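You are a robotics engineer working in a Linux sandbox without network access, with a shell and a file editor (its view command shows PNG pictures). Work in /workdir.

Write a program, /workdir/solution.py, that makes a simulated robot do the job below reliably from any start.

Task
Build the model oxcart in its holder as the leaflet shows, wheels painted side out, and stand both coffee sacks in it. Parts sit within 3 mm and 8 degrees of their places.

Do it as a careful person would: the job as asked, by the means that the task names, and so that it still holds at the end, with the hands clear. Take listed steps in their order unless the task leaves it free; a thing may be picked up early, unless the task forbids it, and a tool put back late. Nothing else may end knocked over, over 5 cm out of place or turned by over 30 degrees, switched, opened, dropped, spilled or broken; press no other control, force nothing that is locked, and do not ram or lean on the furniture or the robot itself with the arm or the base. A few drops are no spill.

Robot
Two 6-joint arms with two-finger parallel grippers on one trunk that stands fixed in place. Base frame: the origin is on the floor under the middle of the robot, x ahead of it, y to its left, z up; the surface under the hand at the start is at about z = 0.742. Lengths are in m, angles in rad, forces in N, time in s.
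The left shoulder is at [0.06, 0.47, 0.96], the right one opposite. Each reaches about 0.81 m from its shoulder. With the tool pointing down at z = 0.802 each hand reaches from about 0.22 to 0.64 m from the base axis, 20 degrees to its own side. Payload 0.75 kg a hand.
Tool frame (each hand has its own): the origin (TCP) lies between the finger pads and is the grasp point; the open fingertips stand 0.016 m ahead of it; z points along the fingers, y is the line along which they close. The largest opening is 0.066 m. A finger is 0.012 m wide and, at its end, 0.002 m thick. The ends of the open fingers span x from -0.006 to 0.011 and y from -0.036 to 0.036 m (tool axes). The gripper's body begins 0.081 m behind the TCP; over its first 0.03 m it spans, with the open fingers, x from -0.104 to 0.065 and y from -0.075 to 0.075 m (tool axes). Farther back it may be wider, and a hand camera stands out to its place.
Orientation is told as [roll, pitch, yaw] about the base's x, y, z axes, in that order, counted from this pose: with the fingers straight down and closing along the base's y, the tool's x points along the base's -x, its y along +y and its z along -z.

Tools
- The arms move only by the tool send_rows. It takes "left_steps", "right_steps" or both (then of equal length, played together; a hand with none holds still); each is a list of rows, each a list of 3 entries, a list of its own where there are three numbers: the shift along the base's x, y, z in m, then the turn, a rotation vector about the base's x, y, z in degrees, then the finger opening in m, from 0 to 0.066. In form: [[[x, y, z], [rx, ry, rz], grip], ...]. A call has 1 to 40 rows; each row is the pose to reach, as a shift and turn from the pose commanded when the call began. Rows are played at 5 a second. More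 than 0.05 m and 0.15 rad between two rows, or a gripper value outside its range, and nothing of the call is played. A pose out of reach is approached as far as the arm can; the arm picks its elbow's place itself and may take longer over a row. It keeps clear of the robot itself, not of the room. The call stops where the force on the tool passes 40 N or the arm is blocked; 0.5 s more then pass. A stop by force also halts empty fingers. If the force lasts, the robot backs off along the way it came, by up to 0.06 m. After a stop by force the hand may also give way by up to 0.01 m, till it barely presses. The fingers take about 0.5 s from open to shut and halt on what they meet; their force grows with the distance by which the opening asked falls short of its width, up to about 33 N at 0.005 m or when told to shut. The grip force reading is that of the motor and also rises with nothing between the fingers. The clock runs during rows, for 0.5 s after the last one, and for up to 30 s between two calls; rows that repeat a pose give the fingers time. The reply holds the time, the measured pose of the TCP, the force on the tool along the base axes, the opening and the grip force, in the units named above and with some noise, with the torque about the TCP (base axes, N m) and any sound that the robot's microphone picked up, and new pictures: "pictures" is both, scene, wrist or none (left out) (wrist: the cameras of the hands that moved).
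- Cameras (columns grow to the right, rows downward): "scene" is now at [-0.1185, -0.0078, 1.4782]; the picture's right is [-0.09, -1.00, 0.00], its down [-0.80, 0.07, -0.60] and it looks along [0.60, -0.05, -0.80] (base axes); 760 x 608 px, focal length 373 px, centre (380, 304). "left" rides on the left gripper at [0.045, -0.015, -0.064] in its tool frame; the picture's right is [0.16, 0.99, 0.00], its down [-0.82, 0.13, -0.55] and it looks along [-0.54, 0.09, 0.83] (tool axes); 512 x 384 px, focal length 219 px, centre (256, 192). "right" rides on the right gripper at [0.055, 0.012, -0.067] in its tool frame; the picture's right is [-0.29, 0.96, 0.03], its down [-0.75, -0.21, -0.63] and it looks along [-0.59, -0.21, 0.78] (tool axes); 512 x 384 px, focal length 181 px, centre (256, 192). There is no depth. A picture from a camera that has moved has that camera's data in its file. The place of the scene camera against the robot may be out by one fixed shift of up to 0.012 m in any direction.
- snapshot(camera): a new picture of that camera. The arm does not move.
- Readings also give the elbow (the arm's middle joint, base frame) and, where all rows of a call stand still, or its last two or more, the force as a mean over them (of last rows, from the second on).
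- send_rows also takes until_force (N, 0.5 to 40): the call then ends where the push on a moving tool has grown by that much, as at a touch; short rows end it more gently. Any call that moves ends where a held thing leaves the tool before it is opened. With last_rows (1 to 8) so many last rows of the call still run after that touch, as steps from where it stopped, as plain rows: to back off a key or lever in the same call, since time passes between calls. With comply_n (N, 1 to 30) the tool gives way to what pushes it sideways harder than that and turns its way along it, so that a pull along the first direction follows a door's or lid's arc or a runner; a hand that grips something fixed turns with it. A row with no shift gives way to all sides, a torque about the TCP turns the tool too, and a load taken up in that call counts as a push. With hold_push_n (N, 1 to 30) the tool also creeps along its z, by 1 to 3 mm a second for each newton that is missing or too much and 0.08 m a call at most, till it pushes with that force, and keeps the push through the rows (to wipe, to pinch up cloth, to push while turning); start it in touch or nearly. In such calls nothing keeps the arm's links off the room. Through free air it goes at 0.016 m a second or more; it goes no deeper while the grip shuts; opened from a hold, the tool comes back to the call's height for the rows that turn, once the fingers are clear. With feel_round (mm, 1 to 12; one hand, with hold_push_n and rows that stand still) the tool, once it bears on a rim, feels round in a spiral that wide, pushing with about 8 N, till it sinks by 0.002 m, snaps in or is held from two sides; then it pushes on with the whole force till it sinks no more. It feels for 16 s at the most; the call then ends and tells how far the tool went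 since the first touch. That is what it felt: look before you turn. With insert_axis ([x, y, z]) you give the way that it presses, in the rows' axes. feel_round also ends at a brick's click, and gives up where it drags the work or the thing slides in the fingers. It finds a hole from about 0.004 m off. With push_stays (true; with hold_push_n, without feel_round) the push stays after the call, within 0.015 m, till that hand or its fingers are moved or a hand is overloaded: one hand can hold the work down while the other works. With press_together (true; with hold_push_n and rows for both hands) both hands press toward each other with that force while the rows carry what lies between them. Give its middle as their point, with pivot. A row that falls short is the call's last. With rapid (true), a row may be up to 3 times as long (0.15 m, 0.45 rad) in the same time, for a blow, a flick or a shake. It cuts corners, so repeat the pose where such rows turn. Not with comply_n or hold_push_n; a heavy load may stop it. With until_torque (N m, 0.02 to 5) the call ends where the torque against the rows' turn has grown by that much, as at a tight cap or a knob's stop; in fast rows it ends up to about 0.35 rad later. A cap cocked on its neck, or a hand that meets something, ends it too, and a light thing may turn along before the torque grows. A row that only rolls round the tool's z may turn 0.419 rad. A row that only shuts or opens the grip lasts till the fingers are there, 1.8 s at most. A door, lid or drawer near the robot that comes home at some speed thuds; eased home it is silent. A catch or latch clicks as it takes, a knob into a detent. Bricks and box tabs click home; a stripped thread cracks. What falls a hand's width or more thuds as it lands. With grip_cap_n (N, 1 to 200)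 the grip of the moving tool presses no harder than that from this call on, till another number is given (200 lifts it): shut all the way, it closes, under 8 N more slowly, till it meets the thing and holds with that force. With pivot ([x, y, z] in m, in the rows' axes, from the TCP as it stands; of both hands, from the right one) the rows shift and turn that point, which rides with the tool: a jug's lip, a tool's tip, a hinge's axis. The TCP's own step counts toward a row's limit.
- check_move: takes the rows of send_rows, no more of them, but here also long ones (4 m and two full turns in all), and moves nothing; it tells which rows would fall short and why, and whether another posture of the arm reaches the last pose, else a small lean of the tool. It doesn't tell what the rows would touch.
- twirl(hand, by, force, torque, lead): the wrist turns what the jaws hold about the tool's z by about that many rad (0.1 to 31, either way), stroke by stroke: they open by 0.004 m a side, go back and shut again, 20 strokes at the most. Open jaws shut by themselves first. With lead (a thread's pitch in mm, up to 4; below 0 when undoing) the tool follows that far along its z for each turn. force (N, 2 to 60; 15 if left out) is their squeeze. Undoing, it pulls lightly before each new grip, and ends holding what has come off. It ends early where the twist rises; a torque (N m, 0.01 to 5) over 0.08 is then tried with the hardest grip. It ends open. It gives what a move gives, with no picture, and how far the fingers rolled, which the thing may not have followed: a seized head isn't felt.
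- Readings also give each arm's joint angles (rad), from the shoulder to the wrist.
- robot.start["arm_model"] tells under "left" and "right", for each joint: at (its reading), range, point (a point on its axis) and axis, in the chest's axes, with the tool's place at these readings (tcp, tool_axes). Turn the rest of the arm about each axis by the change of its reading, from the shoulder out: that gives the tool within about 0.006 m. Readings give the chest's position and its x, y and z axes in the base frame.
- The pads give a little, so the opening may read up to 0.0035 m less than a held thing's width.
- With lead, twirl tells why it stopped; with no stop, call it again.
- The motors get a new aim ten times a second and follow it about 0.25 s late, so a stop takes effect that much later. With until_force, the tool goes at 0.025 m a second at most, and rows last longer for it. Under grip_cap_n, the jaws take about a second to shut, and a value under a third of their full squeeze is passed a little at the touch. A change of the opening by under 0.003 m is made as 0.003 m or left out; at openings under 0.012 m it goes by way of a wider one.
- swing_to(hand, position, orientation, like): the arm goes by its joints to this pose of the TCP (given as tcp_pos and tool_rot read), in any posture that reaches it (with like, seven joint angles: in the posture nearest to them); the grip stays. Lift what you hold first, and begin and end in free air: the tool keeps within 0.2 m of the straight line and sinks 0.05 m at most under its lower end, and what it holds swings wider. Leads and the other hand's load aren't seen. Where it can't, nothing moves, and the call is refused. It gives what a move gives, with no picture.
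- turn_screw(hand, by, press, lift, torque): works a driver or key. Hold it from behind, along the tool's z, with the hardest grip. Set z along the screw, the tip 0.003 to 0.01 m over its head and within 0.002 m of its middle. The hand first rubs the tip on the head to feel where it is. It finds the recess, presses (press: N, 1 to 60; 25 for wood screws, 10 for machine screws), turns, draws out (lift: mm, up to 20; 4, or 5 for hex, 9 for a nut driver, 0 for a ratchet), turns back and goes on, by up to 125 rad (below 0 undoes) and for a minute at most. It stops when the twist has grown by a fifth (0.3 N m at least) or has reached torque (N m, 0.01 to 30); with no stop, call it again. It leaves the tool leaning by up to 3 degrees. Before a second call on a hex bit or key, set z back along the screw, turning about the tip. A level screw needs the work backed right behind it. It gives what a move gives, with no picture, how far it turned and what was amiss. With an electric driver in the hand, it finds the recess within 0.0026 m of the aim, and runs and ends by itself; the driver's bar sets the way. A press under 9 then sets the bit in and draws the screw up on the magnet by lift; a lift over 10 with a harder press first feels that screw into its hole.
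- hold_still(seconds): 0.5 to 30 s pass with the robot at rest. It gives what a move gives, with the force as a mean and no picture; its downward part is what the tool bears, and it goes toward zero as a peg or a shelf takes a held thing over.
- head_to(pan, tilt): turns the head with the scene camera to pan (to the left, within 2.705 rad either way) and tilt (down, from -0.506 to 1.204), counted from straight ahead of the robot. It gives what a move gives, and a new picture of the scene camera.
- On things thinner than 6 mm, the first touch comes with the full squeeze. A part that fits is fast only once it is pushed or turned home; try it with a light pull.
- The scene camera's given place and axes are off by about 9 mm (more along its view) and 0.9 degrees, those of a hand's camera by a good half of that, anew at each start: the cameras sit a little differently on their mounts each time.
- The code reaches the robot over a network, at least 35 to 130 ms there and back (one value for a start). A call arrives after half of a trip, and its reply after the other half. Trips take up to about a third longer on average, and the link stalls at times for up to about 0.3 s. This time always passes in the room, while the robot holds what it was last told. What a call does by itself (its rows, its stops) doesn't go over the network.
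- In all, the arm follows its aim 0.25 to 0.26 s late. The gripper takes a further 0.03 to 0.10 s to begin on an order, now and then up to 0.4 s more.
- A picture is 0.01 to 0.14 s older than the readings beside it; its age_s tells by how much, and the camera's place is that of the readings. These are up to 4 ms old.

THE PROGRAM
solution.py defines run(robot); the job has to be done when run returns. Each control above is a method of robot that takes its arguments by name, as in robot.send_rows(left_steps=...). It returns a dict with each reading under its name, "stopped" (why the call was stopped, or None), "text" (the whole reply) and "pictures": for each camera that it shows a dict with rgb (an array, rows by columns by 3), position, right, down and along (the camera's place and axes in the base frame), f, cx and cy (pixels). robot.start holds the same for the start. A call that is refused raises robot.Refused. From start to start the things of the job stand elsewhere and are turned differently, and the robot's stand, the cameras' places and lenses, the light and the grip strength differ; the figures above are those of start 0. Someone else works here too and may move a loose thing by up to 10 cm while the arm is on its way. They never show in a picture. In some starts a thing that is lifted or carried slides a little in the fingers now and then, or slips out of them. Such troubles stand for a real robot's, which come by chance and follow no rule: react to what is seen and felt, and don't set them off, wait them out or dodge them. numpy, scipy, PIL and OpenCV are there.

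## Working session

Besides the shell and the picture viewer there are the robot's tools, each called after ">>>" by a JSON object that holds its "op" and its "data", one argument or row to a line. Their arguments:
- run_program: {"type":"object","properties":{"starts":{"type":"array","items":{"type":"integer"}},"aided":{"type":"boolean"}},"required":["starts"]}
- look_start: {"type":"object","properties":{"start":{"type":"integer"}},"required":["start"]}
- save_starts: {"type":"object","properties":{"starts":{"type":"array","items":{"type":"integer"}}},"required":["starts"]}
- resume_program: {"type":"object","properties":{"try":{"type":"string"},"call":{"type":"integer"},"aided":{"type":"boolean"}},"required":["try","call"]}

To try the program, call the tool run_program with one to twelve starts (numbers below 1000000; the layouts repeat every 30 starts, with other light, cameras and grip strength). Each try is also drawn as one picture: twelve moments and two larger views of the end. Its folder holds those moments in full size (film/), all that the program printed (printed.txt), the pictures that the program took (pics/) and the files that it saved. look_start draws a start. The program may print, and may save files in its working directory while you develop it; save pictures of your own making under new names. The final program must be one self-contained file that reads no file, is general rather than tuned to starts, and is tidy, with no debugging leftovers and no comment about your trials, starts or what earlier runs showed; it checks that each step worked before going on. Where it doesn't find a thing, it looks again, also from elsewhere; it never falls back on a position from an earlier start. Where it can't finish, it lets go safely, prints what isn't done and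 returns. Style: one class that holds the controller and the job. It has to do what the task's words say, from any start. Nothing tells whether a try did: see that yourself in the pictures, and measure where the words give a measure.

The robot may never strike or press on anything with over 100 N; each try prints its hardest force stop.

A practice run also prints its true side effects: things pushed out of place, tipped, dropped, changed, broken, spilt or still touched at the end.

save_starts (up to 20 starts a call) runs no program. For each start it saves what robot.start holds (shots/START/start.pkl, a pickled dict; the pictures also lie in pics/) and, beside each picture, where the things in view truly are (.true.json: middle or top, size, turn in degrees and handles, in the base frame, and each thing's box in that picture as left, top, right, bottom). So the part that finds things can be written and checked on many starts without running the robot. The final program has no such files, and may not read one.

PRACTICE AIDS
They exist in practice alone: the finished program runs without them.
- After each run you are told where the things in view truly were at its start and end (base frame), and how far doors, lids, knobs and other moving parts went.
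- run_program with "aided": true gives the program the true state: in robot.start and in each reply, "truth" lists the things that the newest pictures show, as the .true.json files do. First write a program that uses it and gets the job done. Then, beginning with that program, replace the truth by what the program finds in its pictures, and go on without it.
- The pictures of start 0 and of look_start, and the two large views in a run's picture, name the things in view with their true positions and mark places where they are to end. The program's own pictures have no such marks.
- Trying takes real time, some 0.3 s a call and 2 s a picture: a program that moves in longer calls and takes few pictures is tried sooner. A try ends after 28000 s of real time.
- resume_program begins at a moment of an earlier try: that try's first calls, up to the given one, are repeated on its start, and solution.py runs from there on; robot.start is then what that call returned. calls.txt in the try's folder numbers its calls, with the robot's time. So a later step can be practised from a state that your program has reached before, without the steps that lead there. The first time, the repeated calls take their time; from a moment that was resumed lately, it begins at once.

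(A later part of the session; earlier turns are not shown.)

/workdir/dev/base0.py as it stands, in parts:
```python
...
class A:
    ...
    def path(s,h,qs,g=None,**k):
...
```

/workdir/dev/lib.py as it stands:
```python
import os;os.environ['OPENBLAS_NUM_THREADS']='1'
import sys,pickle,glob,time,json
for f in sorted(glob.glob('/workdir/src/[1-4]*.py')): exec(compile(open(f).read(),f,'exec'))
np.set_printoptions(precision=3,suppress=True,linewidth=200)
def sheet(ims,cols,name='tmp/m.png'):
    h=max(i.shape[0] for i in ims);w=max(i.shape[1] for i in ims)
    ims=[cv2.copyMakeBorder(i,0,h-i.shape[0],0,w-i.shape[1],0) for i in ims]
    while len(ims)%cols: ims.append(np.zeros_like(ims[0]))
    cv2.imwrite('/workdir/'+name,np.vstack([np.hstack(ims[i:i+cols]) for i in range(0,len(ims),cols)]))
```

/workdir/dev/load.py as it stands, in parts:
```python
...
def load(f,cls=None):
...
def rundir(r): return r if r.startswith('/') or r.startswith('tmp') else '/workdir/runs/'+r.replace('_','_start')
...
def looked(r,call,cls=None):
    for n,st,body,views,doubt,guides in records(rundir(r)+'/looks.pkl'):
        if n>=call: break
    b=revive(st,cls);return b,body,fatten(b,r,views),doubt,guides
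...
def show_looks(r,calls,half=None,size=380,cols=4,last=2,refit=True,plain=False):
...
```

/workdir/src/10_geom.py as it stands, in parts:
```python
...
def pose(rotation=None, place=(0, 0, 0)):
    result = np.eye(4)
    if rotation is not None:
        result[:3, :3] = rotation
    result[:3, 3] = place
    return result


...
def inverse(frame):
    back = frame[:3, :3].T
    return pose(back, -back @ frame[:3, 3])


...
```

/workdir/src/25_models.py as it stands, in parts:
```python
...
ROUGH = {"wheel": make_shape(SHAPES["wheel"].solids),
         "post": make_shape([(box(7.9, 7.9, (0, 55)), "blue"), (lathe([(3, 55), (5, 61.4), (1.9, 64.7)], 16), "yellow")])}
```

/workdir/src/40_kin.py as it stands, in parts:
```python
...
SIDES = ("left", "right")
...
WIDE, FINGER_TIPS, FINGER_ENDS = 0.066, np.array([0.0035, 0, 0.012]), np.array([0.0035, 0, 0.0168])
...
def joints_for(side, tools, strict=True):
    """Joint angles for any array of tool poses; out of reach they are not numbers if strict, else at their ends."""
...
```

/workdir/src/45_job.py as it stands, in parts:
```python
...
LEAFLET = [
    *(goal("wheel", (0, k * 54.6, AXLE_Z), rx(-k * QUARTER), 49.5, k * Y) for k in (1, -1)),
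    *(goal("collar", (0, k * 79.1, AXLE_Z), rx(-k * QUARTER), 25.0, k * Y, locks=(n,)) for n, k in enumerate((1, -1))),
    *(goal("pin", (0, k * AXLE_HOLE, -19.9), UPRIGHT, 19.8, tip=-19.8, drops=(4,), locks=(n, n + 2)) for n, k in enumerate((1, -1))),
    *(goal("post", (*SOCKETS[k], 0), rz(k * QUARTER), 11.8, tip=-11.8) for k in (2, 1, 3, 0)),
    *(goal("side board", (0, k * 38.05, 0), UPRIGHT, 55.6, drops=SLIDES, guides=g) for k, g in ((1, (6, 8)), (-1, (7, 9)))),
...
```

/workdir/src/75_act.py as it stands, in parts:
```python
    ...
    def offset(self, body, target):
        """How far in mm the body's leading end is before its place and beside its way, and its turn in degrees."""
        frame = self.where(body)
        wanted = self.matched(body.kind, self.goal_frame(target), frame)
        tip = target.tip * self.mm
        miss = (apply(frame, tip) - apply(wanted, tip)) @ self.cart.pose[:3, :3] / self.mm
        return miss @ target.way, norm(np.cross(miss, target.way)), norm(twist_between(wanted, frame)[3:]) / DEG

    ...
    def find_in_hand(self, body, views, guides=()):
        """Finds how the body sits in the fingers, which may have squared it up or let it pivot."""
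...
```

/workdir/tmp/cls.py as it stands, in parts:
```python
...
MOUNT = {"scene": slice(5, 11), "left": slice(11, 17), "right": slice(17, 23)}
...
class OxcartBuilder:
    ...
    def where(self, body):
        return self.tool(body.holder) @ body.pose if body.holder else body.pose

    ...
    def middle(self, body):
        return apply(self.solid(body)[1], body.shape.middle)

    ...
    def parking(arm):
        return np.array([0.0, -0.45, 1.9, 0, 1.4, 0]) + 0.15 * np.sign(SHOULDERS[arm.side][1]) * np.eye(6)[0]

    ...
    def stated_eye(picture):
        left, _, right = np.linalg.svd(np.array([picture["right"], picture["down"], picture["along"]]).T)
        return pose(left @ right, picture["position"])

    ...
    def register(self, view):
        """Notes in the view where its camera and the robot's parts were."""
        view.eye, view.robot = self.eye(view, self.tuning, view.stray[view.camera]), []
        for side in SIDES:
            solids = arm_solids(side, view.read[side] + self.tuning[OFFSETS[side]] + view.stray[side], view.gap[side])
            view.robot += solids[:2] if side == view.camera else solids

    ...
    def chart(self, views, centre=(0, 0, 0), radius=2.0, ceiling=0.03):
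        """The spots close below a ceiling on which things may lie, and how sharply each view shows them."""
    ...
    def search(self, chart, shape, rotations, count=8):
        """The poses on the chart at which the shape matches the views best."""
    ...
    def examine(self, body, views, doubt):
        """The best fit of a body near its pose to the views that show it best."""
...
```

```bash
cd /workdir && cat src/50_class.py && cat dev/lg.sh dev/tr.sh dev/mk.sh && dev/lg.sh 035 261 150 330 | cut -c1-200 | head -70
```

```text
# ---------------------------------------------------------------- the controller and the job

# The tuning's entries: the model's size, the cart's place and yaw, the cameras' mounts and the joints' offsets.
SCALE, CART = 0, slice(1, 5)
MOUNT = {"scene": slice(5, 11), "left": slice(11, 17), "right": slice(17, 23)}
OFFSETS = {"left": slice(23, 29), "right": slice(29, 35)}
FIRST_DOUBT = np.r_[50, 20, 20, 8, 50, 6, 6, 12, 12, 12, 12, [0] * 12, [20, 6, 6, 40, 15, 40] * 2] * 1e-3
# How far each joint strays from its offset from one posture to the next.
STRAY = np.array([1.2, 1.0, 1.0, 3.0, 3.0, 3.0]) * 1e-3
# How far a body may be from where it is thought to be, in mm and degrees; in the tool's axes if it is held.
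FIXED, SEATED = (0.01,) * 6, (0.8, 0.8, 0.3, 1.2, 1.2, 3)
IN_BLOCK, LYING = (1.5, 1.5, 1, 0.7, 0.7, 1), (3, 3, 1, 0.7, 0.7, 5)
JUST_TAKEN, HELD, LET_GO = (2, 1, 2, 3, 6, 3), (0.8, 0.5, 0.8, 1.5, 3, 1.5), (1.5, 1.5, 2, 3, 3, 4)
# The share of a body's outline that must be found for it to count as seen.
SHOWS = 0.45
# The share of its edges that stand out at all, where many run between faces of one colour.
PLAIN_EDGES = {"post": 0.72}


class Trouble(Exception):
    """A step went wrong; it may be tried again."""


class OxcartBuilder:
    """Keeps a model of the table up to date from the pictures, plans in it, and checks each step by sight."""

    def __init__(self, robot):
        self.robot = robot
        self.rng = np.random.default_rng(1)
        self.arms = {side: Record(side=side, grip=WIDE, held=None, width=0.0, stray=np.zeros(6), way=np.zeros(6, int),
                                  bias=np.zeros((2, 6))) for side in SIDES}
        self.tuning = np.zeros(35)
        self.tuning[SCALE] = 1
        self.table = 0.742
        self.bodies, self.latest = [], {}
        self.add_body("base plate", np.eye(4), 1)
        self.note(robot.start)
        for arm in self.arms.values():
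            arm.aim = arm.read + lead(arm.read).mean(axis=0)
            arm.mount = inverse(links(arm.side, arm.read)[2]) @ self.stated_eye(robot.start["pictures"][arm.side])

    def order(self, control, **arguments):
        """Calls one of the robot's controls and notes the readings in its reply."""
        try:
            return self.note(control(**arguments))
        except self.robot.Refused as refusal:
            raise Trouble(str(refusal)) from refusal

    # ------------------------------------------------------------ what is where

    def note(self, reply):
        for side, arm in self.arms.items():
            if side + "_finger_gap" in reply:
                coarse = np.delete(reply[side + "_joint angles"], 2) * READING_SIGNS[side]
                fine = joints_for(side, pose(links(side, coarse)[2][:3, :3], reply[side + "_tcp_pos"]))
                arm.read = fine if np.abs(fine - coarse).max() < 0.004 else coarse
                arm.gap = reply[side + "_finger_gap"]
        return reply

    @property
    def mm(self):
        """One millimetre of the models, in metres."""
        return self.tuning[SCALE] * MM

    def joints(self, arm):
        return arm.read + self.tuning[OFFSETS[arm.side]] + arm.stray

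    def tool(self, arm):
        return links(arm.side, self.joints(arm))[2]

    def where(self, body):
        return self.tool(body.holder) @ body.pose if body.holder else body.pose

    def solid(self, body, frame=None):
        return body.shape, scaled(self.where(body) if frame is None else frame, body.size or self.tuning[SCALE])

    def robot_solids(self, side):
        return arm_solids(side, self.joints(self.arms[side]), self.arms[side].gap)

    def scenery(self, *without):
        return [self.solid(body) for body in self.bodies
                if body.known and not body.holder and not any(body is other for other in without)]

    def obstacles(self, arm):
        """All that the arm keeps clear of, a missing body's last place included."""
        return [self.solid(body) for body in self.bodies
                if body.pose is not None and body.holder is not arm] + self.robot_solids(OTHER[arm.side])

    def carried(self, stand):
        return [body for body in self.bodies if body.stocked is stand]

    def middle(self, body):
        return apply(self.solid(body)[1], body.shape.middle)

    def room(self, movers, obstacles, far=20.0):
        """The least gap in mm from the movers to the obstacles and the table."""
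        lowest = min(apply(matrix, shape.corners)[:, 2].min() for shape, matrix in movers)
        return clearance(movers, obstacles, min(far, (lowest - self.table) / MM))

    def overhang(self, points):
        """How far points lie beyond the part of the table that is sure to be there."""
        return (points[..., :2] @ self.tabletop[:, :2].T + self.tabletop[:, 2]).max(axis=-1)

    def arm_room(self, arm, joints, obstacles, far=20.0):
        movers = arm_solids(arm.side, joints, arm.gap)[:4]
        if arm.held:
            movers.append(self.solid(arm.held, links(arm.side, joints)[2] @ arm.held.pose))
        return self.room(movers, obstacles, far)

    def add_body(self, kind, frame=None, size=None):
        body = Record(kind=kind, shape=SHAPES[kind], pose=frame, holder=None, known=frame is not None,
                      size=size, home=None, entered=None, stand=None, stocked=None, origin=None,
                      signs=0, setbacks=0, mishaps=[], pressed=False)
        self.bodies.append(body)
        return body

    # ------------------------------------------------------------ moving

    def play(self, arm, aims):
        """Sends joint aims as rows."""
        steps = [arm.aim]
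        for joints in aims:
            twist = twist_between(links(arm.side, steps[-1])[2], links(arm.side, joints)[2])
            count = 2 + int(max(norm(twist[:3]) / 0.045, norm(twist[3:]) / 0.14))
            steps += list(np.linspace(steps[-1], joints, count)[1:])
        for first in range(1, len(steps), 40):
            part, start = steps[first:first + 40], links(arm.side, arm.aim)[2]
            twists = [twist_between(start, links(arm.side, joints)[2]) for joints in part]
            rows = [[twist[:3].tolist(), (twist[3:] / DEG).tolist(), float(arm.grip)] for twist in twists]
            reply = self.order(self.robot.send_rows, **{arm.side + "_steps": rows})
            arm.aim = part[-1]
            if reply["stopped"] or np.abs(arm.aim - arm.read).max() > 0.12:
                self.reset_aims()
                raise Trouble(reply["stopped"] or "the arm is held back")

    def follow(self, arm, path, pace=0.03, free=True):
        """Moves along true joint angles, leading each joint by what its friction holds back.

        pace is the tool's way per row. In free air the lag that is left corrects the next move.
        """
        path = np.array([self.joints(arm), *path])
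        path = np.vstack([path[:1]] + [np.linspace(a, b, 2 + int(np.abs(b - a).max() / 0.1))[1:]
                                       for a, b in zip(path, path[1:])])
        tools = [links(arm.side, joints)[2] for joints in path]
        twists = np.array([twist_between(a, b) for a, b in zip(tools, tools[1:])])
        effort = np.r_[0, np.cumsum(np.max([norm(twists[:, :3]) / pace, norm(twists[:, 3:]) / 0.115,
                                            np.abs(np.diff(path, axis=0)).max(axis=1) / 0.16], axis=0) + 1e-6)]
        count = int(effort[-1] + 1.5 * np.sqrt(min(effort[-1], 5))) + 1
        speed = np.minimum(np.minimum(np.arange(count) + 1, count - np.arange(count)), 4)
        wanted = np.array([np.interp(np.cumsum(speed) / speed.sum() * effort[-1], effort, joint) for joint in path.T]).T
        aims, reached, moved = [arm.aim], arm.read.copy(), np.zeros(6, bool)
        for joints in wanted - (path[0] - arm.read):
            moving = np.abs(joints - reached) > np.where(moved & ((joints > reached) == arm.way), 0, 6e-4)
            arm.way = np.where(moving, joints > reached, arm.way)
            aims.append(np.where(moving, joints + np.choose(arm.way, lead(joints) + arm.bias), aims[-1]))
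            reached, moved = np.where(moving, joints, reached), moved | moving
        self.play(arm, aims[1:] + aims[-1:])
        if free:
            miss = (reached - arm.read) * moved
            arm.bias = np.clip(arm.bias + miss * np.where(arm.way == [[0], [1]], 0.35, 0.15), -0.012, 0.012)

    def glide(self, arm, *tools, pace=0.012, free=True):
        """Moves the tool in straight lines."""
        frames = [self.tool(arm)]
        for tool in tools:
            start = frames[-1]
            twist = twist_between(start, tool)
            frames += [nudged(start, twist * u) for u in np.linspace(0, 1, 2 + int(norm(twist[:3]) / 0.01))[1:]]
        path = joints_for(arm.side, np.array(frames), strict=False)
        if norm((links(arm.side, path[-1])[2] - frames[-1])[:3, 3]) > 0.01 or np.abs(np.diff(path, axis=0)).max() > 1:
            raise Trouble("out of reach")
        self.follow(arm, path[1:], pace, free)

    def relax(self, arm):
        """Takes back what the arm presses with."""
        self.play(arm, [arm.read + (lead(arm.read) + arm.bias).mean(axis=0)])

    def reach(self, arm, tool, tolerance=1.2):
        """Glides to a pose, and again until the readings are within so many mm of it or something holds it back."""
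        bias = arm.bias
        for attempt in range(5):
            self.glide(arm, tool, pace=0.008)
            if norm((self.tool(arm) - tool) @ [*FINGER_TIPS, 1]) < tolerance * (1 + attempt / 5) * MM:
                return
        arm.bias = bias
        self.relax(arm)

    def route(self, arm, goal):
        """Joint angles along a clear way to the goal that keeps a load over the table, grown from both ends."""
        start, obstacles = self.joints(arm), self.obstacles(arm)
        ends = [(joints, self.arm_room(arm, joints, obstacles)) for joints in (start, goal)]
        lever = np.array([650, 650, 450, 200, 220, 110])

        def overhang(joints):
            return self.overhang(apply(links(arm.side, joints)[2], FINGER_TIPS)) if arm.held else 0

        def is_clear(a, b, care=1.0):
            allowed = max(0, overhang(start), overhang(goal)) + 0.01 + (1 - care) ** 2
            if max(map(overhang, np.linspace(a, b, 12))) > allowed:
                return False
            for joints in self.rng.permutation(np.linspace(a, b, 3 + int(norm((b - a) * lever) / 18))):
                margin = min(18 * care, *(min(0.6 * care * room, room - 1) + 0.08 * care * norm((joints - end) * lever)
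                                          for end, room in ends))
                if self.arm_room(arm, joints, obstacles, margin + 1) < margin:
                    return False
            return True

        if is_clear(start, goal):
            return [goal]
        trees = [[start]], [[goal]]
        for attempt in range(600):
            grown, other, care = trees[attempt % 2], trees[1 - attempt % 2], 1 - attempt / 900
            path = grown[0] if attempt < 6 else grown[int(len(grown) * self.rng.uniform() ** 2)]
            tool = links(arm.side, path[-1])[2]
            way = (0.045 * (1 + attempt // 2) * UP if attempt < 6
                   else 0.025 * (self.rng.normal(size=3) + UP - tool[:3, 2]))
            joints = joints_for(arm.side, shift(way) @ tool)
            if not np.abs(joints - path[-1]).max() < 1.2 or attempt > 12 and self.rng.uniform() < 0.4:
                joints = path[-1] + self.rng.uniform(size=6) * self.rng.uniform() * (self.parking(arm) - path[-1])
            if is_clear(path[-1], joints, care):
                grown.append(path + [joints])
                for far in other[:1] + other[1:][-3:]:
                    if is_clear(joints, far[-1], care):
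                        whole = grown[-1] + far[::-1]
                        return (whole[::-1] if attempt % 2 else whole)[1:]
        return None

    def travel(self, arm, *goals):
        """Goes to the first of the goals to which there is a way, if need be by way of the parking place."""
        for goal in (*goals, None, *goals):
            route = self.route(arm, self.parking(arm) if goal is None else goal)
            if route:
                fading = np.exp(-norm(route[-1] - self.joints(arm)))
                arm.stray, arm.bias = arm.stray * fading, arm.bias * fading
                self.follow(arm, route)
                if goal is not None:
                    return
        raise Trouble("no clear way")

    def set_grip(self, arm, opening):
        arm.grip = min(opening, WIDE)
        self.play(arm, [arm.aim] * 3)

    @staticmethod
    def parking(arm):
        return np.array([0.0, -0.45, 1.9, 0, 1.4, 0]) + 0.15 * np.sign(SHOULDERS[arm.side][1]) * np.eye(6)[0]

    def park(self, arm):
        if np.abs(self.joints(arm) - self.parking(arm))[:3].max() > 0.1:
            self.travel(arm, self.parking(arm))

    def make_way(self, arm):
        """Parks the other arm, and this one before it if it bars the way."""
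        try:
            self.park(self.arms[OTHER[arm.side]])
        except Trouble:
            self.park(arm)
            self.park(self.arms[OTHER[arm.side]])

    def reset_aims(self):
        """Makes the robot's commanded poses the ones that the rows are counted from."""
        for side, arm in self.arms.items():
            arm.aim = arm.read + lead(arm.read).mean(axis=0)
            tool = links(side, arm.aim)[2]
            r = tool[:3, :3] @ ry(np.pi)
            angles = [np.arctan2(r[2, 1], r[2, 2]), -np.arcsin(r[2, 0]), np.arctan2(r[1, 0], r[0, 0])]
            posture = np.insert(arm.aim * READING_SIGNS[side], 2, 0)
            self.order(self.robot.swing_to, hand=side, position=tool[:3, 3].tolist(),
                       orientation=list(map(float, angles)), like=posture.tolist())
#!/bin/sh
# lg.sh RUN START [N] [all]
f=/workdir/runs/$1_start$2/log.txt
if [ -z "$4" ]; then grep "^\[" $f | grep -v "  look\|offset\|Traceback\|\] stock\|  gap\|DONE" | sed 's/ [0-9]*s\]//;s/^\[//' | uniq -f1 | tail -${3:-10} | cut -c1-150; else grep "^\[" $f | grep -v "Traceback\|\] stock" | sed 's/ [0-9]*s\] */ /;s/^\[//;s/, / /g' | awk -v a=$3 -v b=$4 '$1>=a&&$1<=b' | cut -c1-190; fi
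#!/bin/sh
# tr.sh RUN START...: troubles with the plan before
r=$1;shift
for s in "$@"; do echo "== $s"; /workdir/dev/lg.sh $r $s 999 | grep -B1 "TROUBLE\|DRAG\|SEEK\|AWAY\|!!" | grep -v "^--" | sed 's/ \[([01].*//;s/, / /g' | cut -c1-110; done
#!/bin/sh
cd /workdir
if [ -z "$1" ]; then cat src/*.py | grep -v '# DEV$' > solution.py; else cat src/*.py dev/debug.py dev/t_$1.py > solution.py; fi
python -c "import ast;ast.parse(open('solution.py').read())"
150 look whee 0.98/0.70 rW404:1.0 rC0:0.0 rW364:1.0 rC0:0.0 rW324:1.0 rC0:0.0 d [0.2 0.1 -0.5 -0.0 -0.1 0.0] w [0.2 0.1 -0.5]
153 gap 24.0 of 24.73
155 look whee 0.99/0.73 rW295:1.0 rC0:0.0 d [-0.0 -0.0 0.0 0.0 -0.0 0.0] w [0.0 0.0 -0.0]
155 PLAN 1 wheel  fR-46 [304.7 -322.5 769.8]
156 !! send_rows stopped in row 18 (right hand): the held thing left the tool; the commanded pose is now the measured one ['stopped in row 18 (right hand): the held thing left the tool; the 
158 TROUBLE stopped in row 18 (right hand): the held thing left the tool; the commanded pose is now the measured one
159 gap 0.0 of 24.73
243 SEEK wheel False ([402.3 -186.2 883.5] [0.2 -0.9 0.4]) [(0.25 609) (0.24 490) (0.12 1620) (0.08 1860) (0.18 646) (0.17 496) (0.16 484) (0.17 549) (0.14 585) (0.2 646)]
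243 TROUBLE the wheel is lost
319 SEEK wheel False ([140.2 -381.7 860.4] [0.0 0.0 -1.0]) [(0.06 170) (0.03 128) (0.1 128) (0.14 150) (0.04 180) (0.11 246) (0.06 272) (0.09 253) (0.17 339) (0.16 348)]
319 TROUBLE the wheel is lost
319 FAILED wheel
```

```bash
cd /workdir && ls dev && cat dev/harness.py 2>/dev/null | head -150; cat dev/t_job.py dev/t_ring.py
```

```text
at.py
axle.py
base0.py
bundle.py
cmp.py
debug.py
ed.py
fake.py
final.py
inhand.py
lg.sh
lib.py
load.py
mk.sh
moved.py
mv.sh
off.py
par.json
pickscores.py
pics.py
refit.py
shapes_p.py
sl.py
stall.py
t_job.py
t_mark.py
t_part.py
t_probe.py
t_ring.py
t_short.py
t_survey.py
t_sysid.py
tr.sh
why.py
def test(b):
    global LIMIT,UNTIL
    LIMIT,UNTIL=14,6000
    b.work()
def test(b):
    global LIMIT,UNTIL
    LIMIT,UNTIL=4,3000
    ns=[]
    with open('/workdir/runs/031_start230/ckpt.pkl','rb') as f:
        try:
            while True: ns.append(Un(f).load()[0])
        except EOFError: pass
    resume(b,'031_start230',max(n for n in ns if n<125))
    b.arms['right'].grip=0;b.arms['right'].width=0.0
    for a in b.arms.values(): a.held=None
    b.reset_aims()
    cs=sorted((x for x in b.bodies if x.kind=='collar'),key=lambda x:-x.pose[0,3])
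    cs[1].pose[:2,3]=[0.359,-0.065];cs[0].known=False
    b.set_aside(cs[0]);b.finish()
```

```bash
cd /workdir && cat dev/debug.py; ls runs/035_start261 | head -20; cat dev/at.py
```

```text
# ======================= development harness
import pickle, time, os, sys, traceback
cv2.setNumThreads(1)
try:
    import ctypes, glob as _g
    for _f in _g.glob(os.path.dirname(np.__file__)+'/../*.libs/*openblas*'):
        _l=ctypes.CDLL(_f)
        for _n in ('scipy_openblas_set_num_threads64_','scipy_openblas_set_num_threads','openblas_set_num_threads64_','openblas_set_num_threads'):
            if hasattr(_l,_n): getattr(_l,_n)(1)
except Exception: pass
np.set_printoptions(precision=2, suppress=True, linewidth=220, legacy='1.25')
class Counted:
    def __init__(s, robot): s.r=robot; s.start=robot.start; s.Refused=robot.Refused; s.n=0; s.clock=0; s.wait=0; s.truth={}
    def __getattr__(s, k):
        def f(**a):
            t=time.time(); s.n+=1; r=getattr(s.r,k)(**a); s.wait+=time.time()-t; s.clock=r.get('clock',s.clock); s.last=r
            if r.get('truth'): s.truth=r['truth']
            if r.get('stopped') or 'heard' in r.get('text',''): LOG('!!',k,r.get('stopped'),[l for l in r['text'].split('\n') if 'heard' in l or 'stopped' in l])
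            return r
        return f
def LOG(*a):
    with open('log.txt','a') as f: print(f'[{ROBOT.n} {ROBOT.clock:.0f}s]',*[round(float(x),2) if isinstance(x,(float,np.floating)) else x for x in a],file=f)
def strip(v): return Record(**{**{k:x for k,x in vars(v).items() if k not in('clear','robot')},'cache':{}})
class Pk(pickle.Pickler):
    def persistent_id(s,o):
        if isinstance(o,Record):
            for k,v in SHAPES.items():
                if v is o: return k
class Un(pickle.Unpickler):
    def persistent_load(s,k): return SHAPES[k]
def state(s): return {**{k:v for k,v in vars(s).items() if k not in('robot','seen','tried','rated')},'latest':{k:thin(v) for k,v in s.latest.items()}}
def thin(v): return Record(**{k:x for k,x in vars(v).items() if k not in('rgb','robot','cache')})
def show(c): return '>'.join(f"{s.action.__name__[0]}{s.arm.side[0].upper()}{np.arccos(-s.tool[2,2])/DEG*np.sign(s.tool[2,0]+1e-3):.0f}"+(f"d{s.drop}" if getattr(s,'drop',0) else '')+(f"!{x:.0f}" if (x:=s.cost+strain(joints_for(s.arm.side,s.tool)))>2.5 else '') for s in c)
def r1(x): return np.round(x,1).tolist()
class Dev(OxcartBuilder):
    def learn_from(s, view, doubt):
        d=super().learn_from(view,doubt)
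        return d
    def follow(s, arm, path, *a, **k):
        q0=s.joints(arm);super().follow(arm,path,*a,**k);T=links(arm.side,path[-1])[2]
        with open('moves.txt','a') as f: print(ROBOT.n,arm.side[0],arm.held.kind[:3] if arm.held else '-',*a,'go',r1((T-links(arm.side,q0)[2])[:3,3]*1e3),'err',r1((s.tool(arm)-T)[:3,3]*1e3),'q',r1((s.joints(arm)-path[-1])*1e3),'lag',r1((arm.aim-arm.read)*1e3),''.join(map(str,arm.way*1)), file=f)
    def snap(s, camera):
        v=super().snap(camera); v.truth=ROBOT.last.get('truth'); v.call=ROBOT.n; os.makedirs('v',exist_ok=True); cv2.imwrite('v/%d.png'%v.call,v.rgb); return v
    def look(s, body, views, doubt, guides=()):
        with open('looks.pkl','ab') as f: Pk(f).dump((ROBOT.n,state(s),body,[thin(v) for v in views],doubt,guides))
        p=body.pose; w=s.where(body)
        try: return super().look(body,views,doubt,guides)
        finally:
            r=s.seen;k=[1e3]*3+[1/DEG]*3
            LOG('  look',body.kind[:4],'%.2f/%.2f'%(r.score,r.backing),' '.join('%s%s%d:%.1f'%(x.view.camera[0],x.body.kind[0].upper(),x.count,x.score) for x in r.sights[-6:]),'d',r1(twist_between(p,body.pose)*k),'w',r1((s.where(body)-w)[:3,3]*1e3))
    def offset(s, body, target):
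        o=super().offset(body,target)
        if sys._getframe(1).f_code.co_name!='look': LOG('  offset',r1(o))
        return o
    def set_grip(s, arm, opening):
        super().set_grip(arm,opening)
        if opening==0: LOG('  gap',arm.gap*1e3,'of',getattr(arm,'width',0)*1e3)
    def plan(s, body, target, aside=False):
        with open('ckpt.pkl','ab') as f: Pk(f).dump((ROBOT.n,state(s)))
        c=super().plan(body,target,aside);LOG('PLAN',([i for i,g in enumerate(LEAFLET) if g is target]+[-1])[0],body.kind,'aside'*aside,show(c),r1(s.where(body)[:3,3]*1e3));return c
    def plan_drag(s, body, strokes):
        c=super().plan_drag(body,strokes);LOG('DRAG',body.kind,show([c]),r1(body.pose[:3,3]*1e3),r1(c.stroke*1e3));print('(drag)',end='');return c
    def plan_sweep(s, body, strokes):
        c=super().plan_sweep(body,strokes);LOG('DRAG sweep',body.kind,r1(body.pose[:3,3]*1e3),r1(-c.target.way*c.target.depth));print('(sweep)',end='');return c
    def press_home(s, body, step):
        LOG('PLAN press',body.kind,show([step]));print('(press)',end='');return super().press_home(body,step)
    def sag(s, target, views):
        x=super().sag(target,views)
        if x: LOG('  sag',x)
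        return x
    def has_risen(s, *a):
        n=ROBOT.n;x=super().has_risen(*a);LOG('TROUBLE risen' if x else '  risen',np.array(s.tried),ROBOT.n-n);s.tried=[];return x
    def seek(s, body):
        try: return super().seek(body)
        finally: LOG('SEEK',body.kind,body.known,body.pose is None or (r1(body.pose[:3,3]*1e3),r1(body.pose[:3,2])),[(round(float(r.score),2),r.count) for r in getattr(s,'tried',[]) if hasattr(r,'score')])
    def recover(s, step):
        LOG('TROUBLE',s.trouble);del s.trouble; s.troubles=getattr(s,'troubles',0)+1
        if s.troubles>LIMIT: raise SystemError('too many troubles')
        return super().recover(step)
    def bring(s, body, target, aside=False):
        t=getattr(s,'troubles',0);ok=super().bring(body,target,aside);t=getattr(s,'troubles',0)-t
        LOG('DONE' if ok else 'FAILED',body.kind);print(body.kind[:2]+'~'*aside+'*'*t+('' if ok else ' FAILED'),end=' ')
        if ROBOT.clock>UNTIL: raise SystemError('time')
        return ok
    def put_away(s, body):
        LOG('AWAY',body.kind);print('(away)',end='');return super().put_away(body)
    def review(s, bodies):
        with open('ckpt.pkl','ab') as f: Pk(f).dump((ROBOT.n,state(s)))
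        LOG('REVIEW');return super().review(bodies)
    def take_stock(s, views):
        super().take_stock(views);LOG('stock',r1(s.tuning*1e3),[x.kind for x in s.bodies if not x.known])
        with open('stock.pkl','wb') as f: Pk(f).dump((state(s),[thin(v) for v in views]))
LIMIT,UNTIL=12,1e9
def resume(b,run,call):
    with open(f'/workdir/runs/{run}/ckpt.pkl','rb') as f:
        while True:
            n,st=Un(f).load()
            if n==call: break
    vars(b).update(st);b.troubles=0;ROBOT.n=call;b.note(ROBOT.start)
    for v in b.latest.values(): v.rgb=np.zeros((384,512,3),np.uint8)
    for x in b.bodies:
        for k in ('home','entered'):
            g=getattr(x,k)
            if g: setattr(x,k,[t for t in LEAFLET if t.kind==g.kind and np.allclose(t.place,g.place,atol=3)][0])
def run(robot):
    global ROBOT
    ROBOT=Counted(robot); t=time.time(); b=Dev(ROBOT) if robot.start.get('clock',0)<1 else object.__new__(Dev); b.robot=ROBOT
    try: test(b)
    except Exception: LOG(traceback.format_exc()); print(traceback.format_exc()[-300:] if not isinstance(sys.exc_info()[1],SystemError) else sys.exc_info()[1])
    print(f'calls {ROBOT.n} clock {ROBOT.clock:.0f} real {time.time()-t:.0f} wait {ROBOT.wait:.0f} cpu {time.process_time():.0f}')
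calls.txt
ckpt.pkl
film
film.png
log.txt
looks.pkl
moves.txt
pics
printed.txt
solution.py
stock.pkl
v
# at.py RUN_START x y z half call...: crops round a point from the harness's pictures
import sys,glob,json,cv2,numpy as np,os
r,s=sys.argv[1].split('_');d=f'/workdir/runs/{r}_start{s}/';P=np.array(list(map(float,sys.argv[2:5])))/1e3;half=float(sys.argv[5])/1e3
fs=sorted((int(os.path.basename(f).split('_')[0]),f) for f in glob.glob(d+'pics/*.png'))[3:]
calls=[int(l.split()[0]) for l in open(d+'calls.txt') if 'snapshot' in l];T=[]
for c,(n,f) in zip(calls,fs):
    if int(sys.argv[6])<=c<=int(sys.argv[7]):
        j=json.load(open(f[:-3]+'json'));q=np.array([j['right'],j['down'],j['along']])@(P-j['position']);p=q[:2]/q[2]*j['f']+[j['cx'],j['cy']];h=half*j['f']/max(q[2],.03);k=160/h
        im=cv2.warpAffine(cv2.imread(f),np.array([[k,0,-k*(p[0]-h)],[0,k,-k*(p[1]-h)]]),(320,320),flags=cv2.INTER_CUBIC);im=np.uint8(255*(im/255)**.75);cv2.putText(im,f"{c}{f.split('_')[-1][0]}",(3,14),0,.5,(255,255,255),1);T.append(im)
while len(T)%4: T.append(T[0]*0)
cv2.imwrite('/workdir/tmp/m.png',np.vstack([np.hstack(T[i:i+4]) for i in range(0,len(T),4)]))
```

```bash
cd /workdir && python dev/at.py 035_261 390 -230 774 110 159 185
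```

```text
(no output)
```

View /workdir/tmp/m.png

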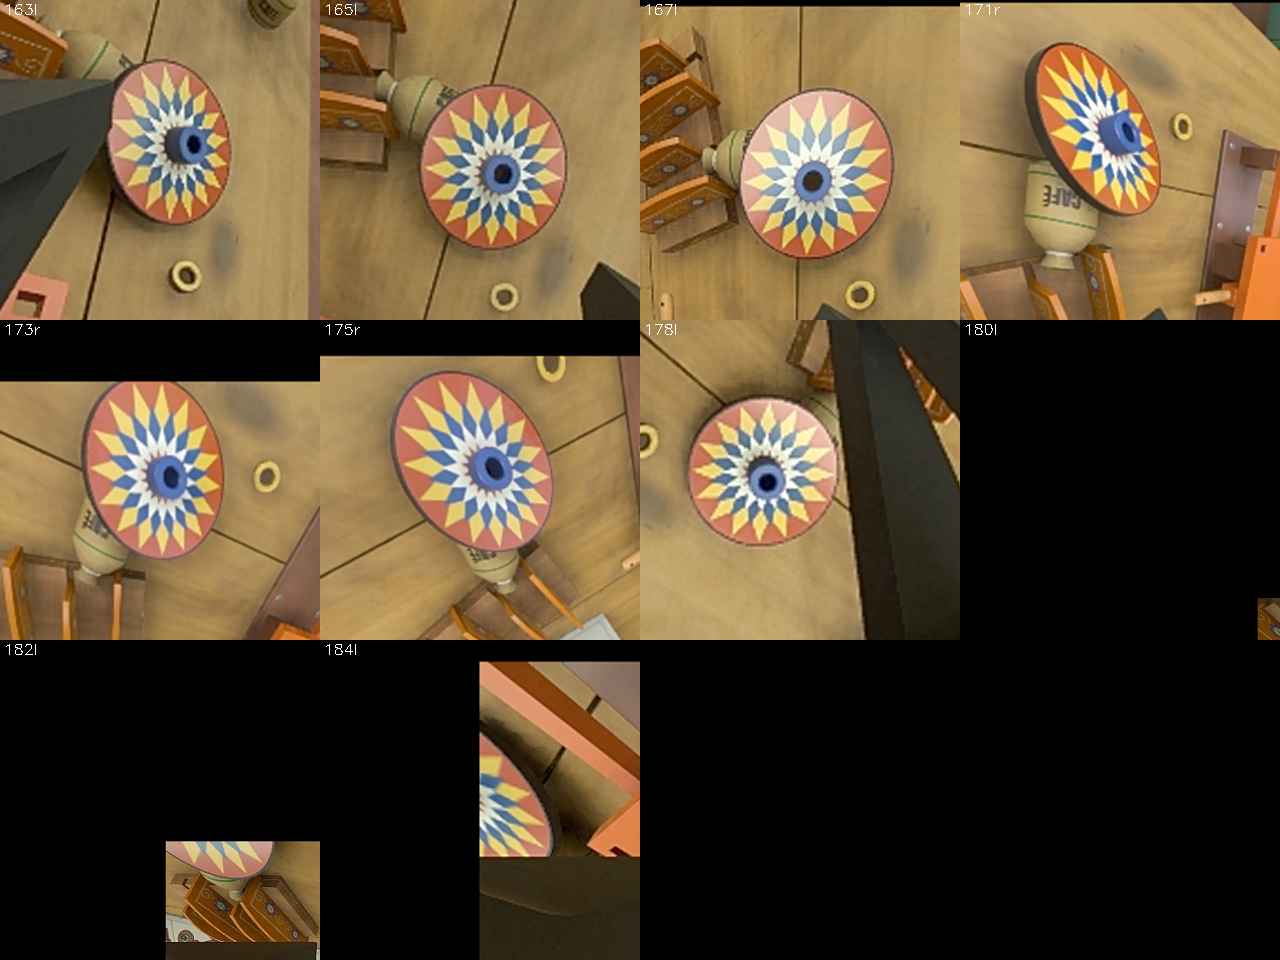

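```bash
cd /workdir && cat >> dev/load.py <<'EOF'
def views_from(b,r,lo,hi):
    import json
    d=rundir(r)+'/';out=[]
    fs=sorted((int(os.path.basename(f).split('_')[0]),f) for f in glob.glob(d+'pics/*.png'))[3:]
    calls=[int(l.split()[0]) for l in open(d+'calls.txt') if 'snapshot' in l]
    for c,(n,f) in zip(calls,fs):
        cam=f.split('_')[-1][:-4]
        if lo<=c<=hi and cam!='scene':
            j=json.load(open(f[:-3]+'json'));st=b.stated_eye(j)
            read={s:b.parking(a) for s,a in b.arms.items()};read[cam]=joints_for(cam,st@inverse(b.arms[cam].mount),strict=False)
            v=Record(camera=cam,rgb=np.ascontiguousarray(cv2.imread(f)[...,::-1]),f=j['f'],centre=np.float32([j['cx'],j['cy']])-.5,stated=st,cache={},stray={k:np.zeros(6) for k in MOUNT},read=read,gap={s:WIDE for s in SIDES},call=c)
            b.register(v);out.append(v)
    return out
EOF
cat src/25_models.py | sed -n 1,90p; dev/lg.sh 035 254 890 1000 | cut -c1-220 | tail -32; grep -n snapshot runs/035_start254/calls.txt | awk -F: '{print $2}' | awk '$1>905&&$1<975{printf $1" "}'
```

```text
def hole(outline, normal=UP):
    return outline, normal, "hole", "plain"


def cart_shape():
    axle = lathe([(4.3, -AXLE_TIP), (5.6, 3 - AXLE_TIP), (5.6, AXLE_TIP - 3), (4.3, AXLE_TIP)])
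    solids = [(box(72, 50, (-13.7, 0)), "orange"), (box((-200.2, -50), 7, (-25.7, POLE_TOP)), "orange"),
              (box(10.9, SHOULDER_Y, (-34.5, -13.7)), "orange"), (axle @ rx(QUARTER) + [0, 0, AXLE_Z], "pale"),
              (box((-174.6, 64.4), 39.4, (-BED_HEIGHT, -77.8)), "brown"),
              (box((11.6, 49.8), 29.7, (-77.8, -13.7)), "brown"), (box((-49.8, -11.6), 29.7, (-77.8, -13.7)), "brown"),
              (box((-165, -145.6), 11.6, (-77.8, -25.7)), "brown")]
    marks = [hole(ring(6.36, 0, 4, x, y)) for x, y in SOCKETS] + [hole(ring(2.4, POLE_TOP, 12, POLE_HOLE))]
    for y in (-AXLE_HOLE, AXLE_HOLE):
        rim = ring(2.1, AXLE_Z, 12, 0, y)
        marks.append(hole(rim + np.outer(np.sqrt(5.6 ** 2 - rim[:, 0] ** 2), UP)))
    marks += [(ring(3.8, -77.5, 12, x, y), UP, "white", "brown") for x in (-69.9, -160.4) for y in (-27.9, 27.9)]
    return make_shape(solids, marks)


def wheel_shape():
    star = np.array([rz(k * np.pi / 16) @ [20 if k % 2 else 28, 0, 7.7] for k in range(32)])
    kite = np.array([(52, 0, 7.7), (37.5, 5.9, 7.7), (28, 0, 7.7), (37.5, -5.9, 7.7)])
    return make_shape([(lathe([(12.9, 7.7), (12.9, 23.1)]), "blue"), (lathe([(55.7, 0), (55.7, 7.7)], 48), "black")],
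                      [hole(ring(6.5, 23.1)), hole(ring(6.5)[::-1], -UP), (star, UP, "white", "blue")]
                      + [(kite @ rz(k * np.pi / 8), UP, "yellow", "brown") for k in range(16)])


def post_shape():
    rails = [np.vstack([box((a, 7.9), (b, c), (0, 50)), box((a + 1.1, 6.8), (b + 1.1, c - 1.1), (0, 51.2))])
             for a, b, c in ((3, -7.9, -2.85), (2.85, 2.85, 7.9))]
    shaft = box((-7.9, 4.1), (-7.9, 4.1), (0, 55.2))
    return make_shape([(points, "blue") for points in (shaft, rails[0][:, [1, 0, 2]], *rails)]
                      + [(np.vstack([box(4.2, 4.2, (-10.3, 0)), box(3.3, 3.3, (-11.8, 0))]), "pale"),
                         (lathe([(2.6, 55.2), (4.3, 57.7), (5.05, 61.1), (1.9, 64.7)], 16) - [1.9, 1.9, 0], "yellow")])


def board_shape(half, rosettes):
    arch = [(half * u, 56.3 - 11.3 * u * u) for u in np.linspace(-1, 1, 9)]
    return make_shape([(slab([(-half, 0), (half, 0)] + arch, 2.4), "orange")],
                      [(ring(8.2, 2.4, 16, x, 22.8) @ face.T, face[:, 2], "blue", "orange")
                       for x in rosettes for face in (rx(QUARTER), rz(np.pi) @ rx(QUARTER))])


def yoke_shape():
    wing = ([(9.4, 0), (17.7, 0), (22.9, 7), (22.9, 19.6), (13.2, 15.6), (8.3, 6.9), (8.3, 3)],
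            [(22.9, 7), (35.2, 10), (35.2, 21.6), (22.9, 19.6)], [(35.2, 10), (47.1, 7), (50.4, 17.9), (35.2, 21.6)],
            [(47.1, 7), (52.4, 0), (61.8, 0), (66.2, 12), (62, 21.6), (50.4, 17.9)])
    return make_shape([(box(13.2, 7.9, (6.9, 15.6)), "red")]
                      + [(slab(outline, 7.7) * [k, 1, 1], "red") for outline in wing for k in (-1, 1)],
                      [hole(ring(2.4, 15.6, 12))])


QUARTER = np.pi / 2
BED_HEIGHT, AXLE_Z, AXLE_TIP, AXLE_HOLE, SHOULDER_Y, POLE_TOP, POLE_HOLE = 84.1, -25.5, 104.1, 94.6, 53.6, -14.0, -182.3
YOKE_END = np.array([66.2, 0, 11])
SOCKETS = [(-60.1, -38.05), (60.1, -38.05), (60.1, 38.05), (-60.1, 38.05)]
SEATS = {"block": [("post", (x, 0, 25.6)) for x in (-75, -25, 25, 75)],
         "rack": [(kind, (0, y, 8.3)) for kind, y in zip(("side board", "end board") * 2, (-60, -20, 20, 60))]}
WEDGE = np.array([(8.4, 0, 17), (-1.3, 0, 16.6), (8.4, 1.7, 17), (-1.3, 1.7, 16.6),
                  (19, 4.7, -35.6), (19, 24.6, -35.6), (-24.5, 6.2, -47.8), (-24.5, 26, -47.8)])
KNUCKLE = slab([(18, -34), (27, -42), (27, -52), (20, -75), (-18, -75), (-26, -48)], 12) + [0, 17, 0]
SHAPES = {
    "cart": cart_shape(), "wheel": wheel_shape(), "post": post_shape(), "yoke": yoke_shape(),
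    "side board": board_shape(55.2, (-25.2, 25.2)), "end board": board_shape(33.2, (0,)),
    "collar": make_shape([(lathe([(10.9, 0), (10.9, 8.2)]), "yellow")],
                         [hole(ring(6.5, 8.2)), hole(ring(6.5)[::-1], -UP)]),
    "pin": make_shape([(lathe([(5.7, 0), (5.7, 10.9), (3.4, 14)]), "red"),
                       (lathe([(0.9, -19.8), (1.65, -16.5), (1.65, 0)], 16), "brass")]),
    "sack": make_shape([(lathe([(17, 0), (21.7, 7.5), (21.6, 41), (15.6, 51.3), (7.3, 61)]), "burlap"),
                        (lathe([(7.3, 61), (10.8, 68.3)]), "burlap")]),
    "block": make_shape([(box(100, (-85, 25), (0, 25.6)), "plain")],
                        [hole(ring(2.5, 25.6, 12, x, -60)) for x in (-50, 0, 50)]),
    "rack": make_shape([(box(45, 85, (0, 18.9)), "plain")]),
    "leaflet": make_shape([(slab([(0, 3), (0, 0), (150, 260), (149, 261)], 210), "white")], spacing=3),
    "base plate": make_shape([(box((-100, 176), 620, (790, 838)), "black")], spacing=15),
    "finger tip": make_shape([(WEDGE, "black")]),
    "finger": make_shape([(WEDGE, "black"), (KNUCKLE, "black")], spacing=2),
    "palm": make_shape([(box(18, 76, (-99, -76)), "black"), (box((0, 66), 20, (-86, -81)), "black"),
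                        (box(30, 30, (-225, -97)), "black"),
                        (slab([(-105, -95), (-116, -128), (-70, -150), (0, -150), (0, -128)], 21), "black")],
                       spacing=5),
    "forearm": make_shape([(lathe([(42, -35), (36, 320)], 8), "black")], spacing=10),
    "upper arm": make_shape([(slab([(-50, -220), (50, -220), (95, 335), (-30, 335)], 60), "black")], spacing=20),
}
ROUGH = {"wheel": make_shape(SHAPES["wheel"].solids),
         "post": make_shape([(box(7.9, 7.9, (0, 55)), "blue"),
                             (lathe([(3, 55), (5, 61.4), (1.9, 64.7)], 16), "yellow")])}
893 look side 0.73/0.45 rP212:0.6 rC163:0.9 lS247:0.7 lP107:0.9 lP0:0.0 lC23:1.0 d [-0.0 0.0 0.1 -0.0 -0.0 -0.1] w [-0.5 -0.9 0.3]
896 look side 0.71/0.39 lP0:0.0 lC30:1.0 rS300:0.7 rP116:0.7 rP197:0.6 rC159:0.9 d [-0.1 -0.1 0.3 0.1 0.0 0.0] w [0.3 -0.2 -0.1]
897 offset [40.9 4.4 0.9]
899 look side 0.43/0.25 lP0:0.0 lC42:0.9 rS235:0.6 rP88:0.7 rP171:0.3 rC156:0.9 d [0.0 0.0 0.0 0.0 0.0 0.0] w [0.0 0.0 0.0]
899 offset [40.9 4.4 0.9]
905 offset [43.4 2.0 0.8]
905 offset [43.4 2.0 0.8]
905 look side 0.38/0.20 lS163:0.5 lC57:0.8 rS223:0.3 rC164:0.8 d [0.0 0.0 0.0 0.0 0.0 0.0] w [0.0 0.0 0.0]
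905 offset [-2.2 0.6 9.7]
920 look side 0.46/0.23 rS99:0.5 rC262:0.9 rS182:0.4 rC170:0.9 lS252:0.3 lC101:0.8 d [-9.2 1.4 -0.1 0.2 6.8 -1.7] w [-9.2 1.4 -0.1]
920 offset [-1.1 10.9 10.4]
920 TROUBLE the side board isn't in its place
920 FAILED side board
995 SEEK side board False ([391.3 -684.7 747.6] [-0.0 1.0 0.0]) [(0.34 710) (0.19 444) (0.14 464) (0.26 554) (0.38 636)]
995 REVIEW
909 911 913 916 918 920 923 925 927 930 932 934 937 939 941 943 945 947 949 951 953 955 957 959 961 964 966 968 970 972 974 
```

```bash
cd /workdir && cat > tmp/tum.py <<'EOF'
exec(open('dev/load.py').read())
import time
def case(n):
    if n==261:
        b,body,_,_,_=looked('035_261',155);views=views_from(b,'035_261',160,176);true=np.array([380,-225,774.])
        body.pose=b.where(body);body.pose[:3,3]=[0.40,-0.19,0.88]
    else:
        b,body,_,_,_=looked('035_254',905);views=views_from(b,'035_254',921,935);true=np.array([535,-24,891.])
    for a in b.arms.values(): a.held=None
    body.holder=None;body.known=False
    return b,body,views,true
if __name__=='__main__':
  for n in (261,254):
    b,body,views,true=case(n);shape=ROUGH.get(body.kind,body.shape)
    for ceil in (0.03,0.1):
        t=time.time();ch=b.chart(views,b.middle(body),0.1,ceil)
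        from scipy.spatial.transform import Rotation as Ro
        rots=list(Ro.random(150,random_state=1).as_matrix());b.rated=[]
        fr=b.search(ch,shape,rots,4);print(n,ceil,len(ch.spots),'t',time.time()-t,np.array(b.rated))
        for f in fr:
            body.pose=f;t=time.time();out=[]
            m0=b.middle(body)*1e3-true
            for k in range(3):
                r=b.examine(body,views,(6,6,6,10,10,10));body.pose=r.frame;out+=[r.score]
            print('  ',m0.round(),np.array(out),(b.middle(body)*1e3-true).round(),body.pose[:3,2],round(time.time()-t,1))
EOF
OPENBLAS_NUM_THREADS=1 python tmp/tum.py
```

```text
261 0.03 3320 t 4.439096927642822 [0.19 0.18 0.16 0.16]
   [ 16. -47.  20.] [0.26 0.31 0.28] [ 10. -14.  12.] [-0.06 -0.87  0.5 ] 2.7
   [ 76.  76. -16.] [0.25 0.34 0.37] [70. 78.  7.] [ 0.77 -0.2  -0.61] 1.2
   [106.  -5.  34.] [0.3  0.36 0.33] [115. -21.  21.] [ 0.03 -0.99  0.12] 1.6
   [-17.  13.  18.] [0.33 0.86 0.91] [ 1. -0. -1.] [-0.34  0.3   0.89] 3.5
261 0.1 0 t 0.036766767501831055 []
254 0.03 2798 t 2.8295905590057373 [0.18 0.17 0.17 0.16]
   [ 25. -84. -88.] [0.3  0.31 0.32] [ 14. -92. -93.] [-0.06  0.81 -0.58] 0.3
   [ 88.  20. -84.] [0.27 0.6  0.59] [ 69.  21. -96.] [-0.15 -0.96  0.25] 0.3
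   [ -70.   -2. -103.] [0.26 0.26 0.36] [ -66.   -9. -117.] [ 0.03 -0.25  0.97] 0.3
   [-46. -93. -88.] [0.31 0.35 0.35] [ -27. -101.  -71.] [ 0.82  0.24 -0.52] 0.7
254 0.1 200 t 1.9711966514587402 [0.16 0.14 0.13 0.11]
   [-0. -7. -6.] [0.66 0.87 0.87] [-4.  2.  4.] [0.55 0.01 0.84] 1.1
   [   4. -164.  -43.] [0.38 0.44 0.5 ] [   9. -195.  -49.] [-0.94 -0.22  0.27] 0.5
   [-52. -20.  -7.] [0.31 0.33 0.32] [-49. -24.  -6.] [ 0.2  -0.11  0.97] 1.0
   [-17.  -8.  -0.] [0.31 0.33 0.35] [-30.  -4.  -4.] [-0.45  0.4   0.8 ] 1.1
```

```bash
cd /workdir && dev/lg.sh 035 254 862 899 | cut -c1-200; cat > tmp/t254.py <<'EOF'
exec(open('dev/load.py').read())
for c in (893,896,899):
    b,body,views,doubt,guides=looked('035_254',c);t=LEAFLET[11] if body.kind=='side board' else None
    print(c,np.array(b.offset(body,t)),b.find_in_hand(body,views),b.seen.score,np.array(b.offset(body,t)),[np.array(b.offset(g,g.home)) for g in guides])
show_looks('035_254',[890,893,896,899],half=75,size=330)
EOF
OPENBLAS_NUM_THREADS=1 python tmp/t254.py
```

```text
869 look side 0.85/0.49 lS344:0.9 lC132:0.9 lS376:0.8 lC271:0.8 rS170:0.8 rC169:0.9 d [-0.3 0.1 0.8 -0.2 0.2 -0.1] w [-0.2 0.6 -1.3]
873 look side 0.83/0.49 lS229:0.8 lC169:0.9 rS171:0.8 rC172:0.9 d [0.0 -0.2 -0.1 0.2 0.1 -0.0] w [-0.2 -0.5 0.1]
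876 look side 0.81/0.46 rS155:0.8 rC173:0.9 lS252:0.8 lC155:0.9 rS155:0.8 rC158:0.9 d [-0.8 -0.0 0.9 -0.2 0.3 -0.0] w [0.6 0.3 -0.9]
880 look side 0.81/0.46 rS153:0.8 rC156:0.9 lS254:0.9 lC114:0.9 rS153:0.8 rC135:0.9 d [-0.6 -0.0 0.5 -0.1 -0.2 -0.1] w [0.5 0.2 -0.6]
881 gap 4.1 of 5.14
885 look side 0.85/0.49 lS247:0.9 lC112:0.9 rS133:0.8 rC139:0.9 d [0.0 -0.0 0.0 0.0 0.0 -0.1] w [-0.3 0.1 0.6]
885 PLAN 11 side board  fL-55 [416.3 -72.0 828.5]
893 look side 0.73/0.45 rP212:0.6 rC163:0.9 lS247:0.7 lP107:0.9 lP0:0.0 lC23:1.0 d [-0.0 0.0 0.1 -0.0 -0.0 -0.1] w [-0.5 -0.9 0.3]
896 look side 0.71/0.39 lP0:0.0 lC30:1.0 rS300:0.7 rP116:0.7 rP197:0.6 rC159:0.9 d [-0.1 -0.1 0.3 0.1 0.0 0.0] w [0.3 -0.2 -0.1]
897 offset [40.9 4.4 0.9]
899 look side 0.43/0.25 lP0:0.0 lC42:0.9 rS235:0.6 rP88:0.7 rP171:0.3 rC156:0.9 d [0.0 0.0 0.0 0.0 0.0 0.0] w [0.0 0.0 0.0]
899 offset [40.9 4.4 0.9]
893 [70.32  0.48  0.46] True 0.7328603916913734 [70.86  1.2   0.64] [array([0.59, 0.56, 0.93]), array([0.89, 0.16, 1.15])]
896 [62.66  0.87  0.16] True 0.7064651165463749 [62.58  1.19  0.38] [array([0.55, 0.6 , 2.25]), array([1.28, 1.09, 0.55])]
899 [40.87  4.37  0.92] True 0.7871395751091694 [41.86  9.75 15.49] [array([0.57, 0.5 , 0.36]), array([1.24, 0.67, 2.81])]
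```

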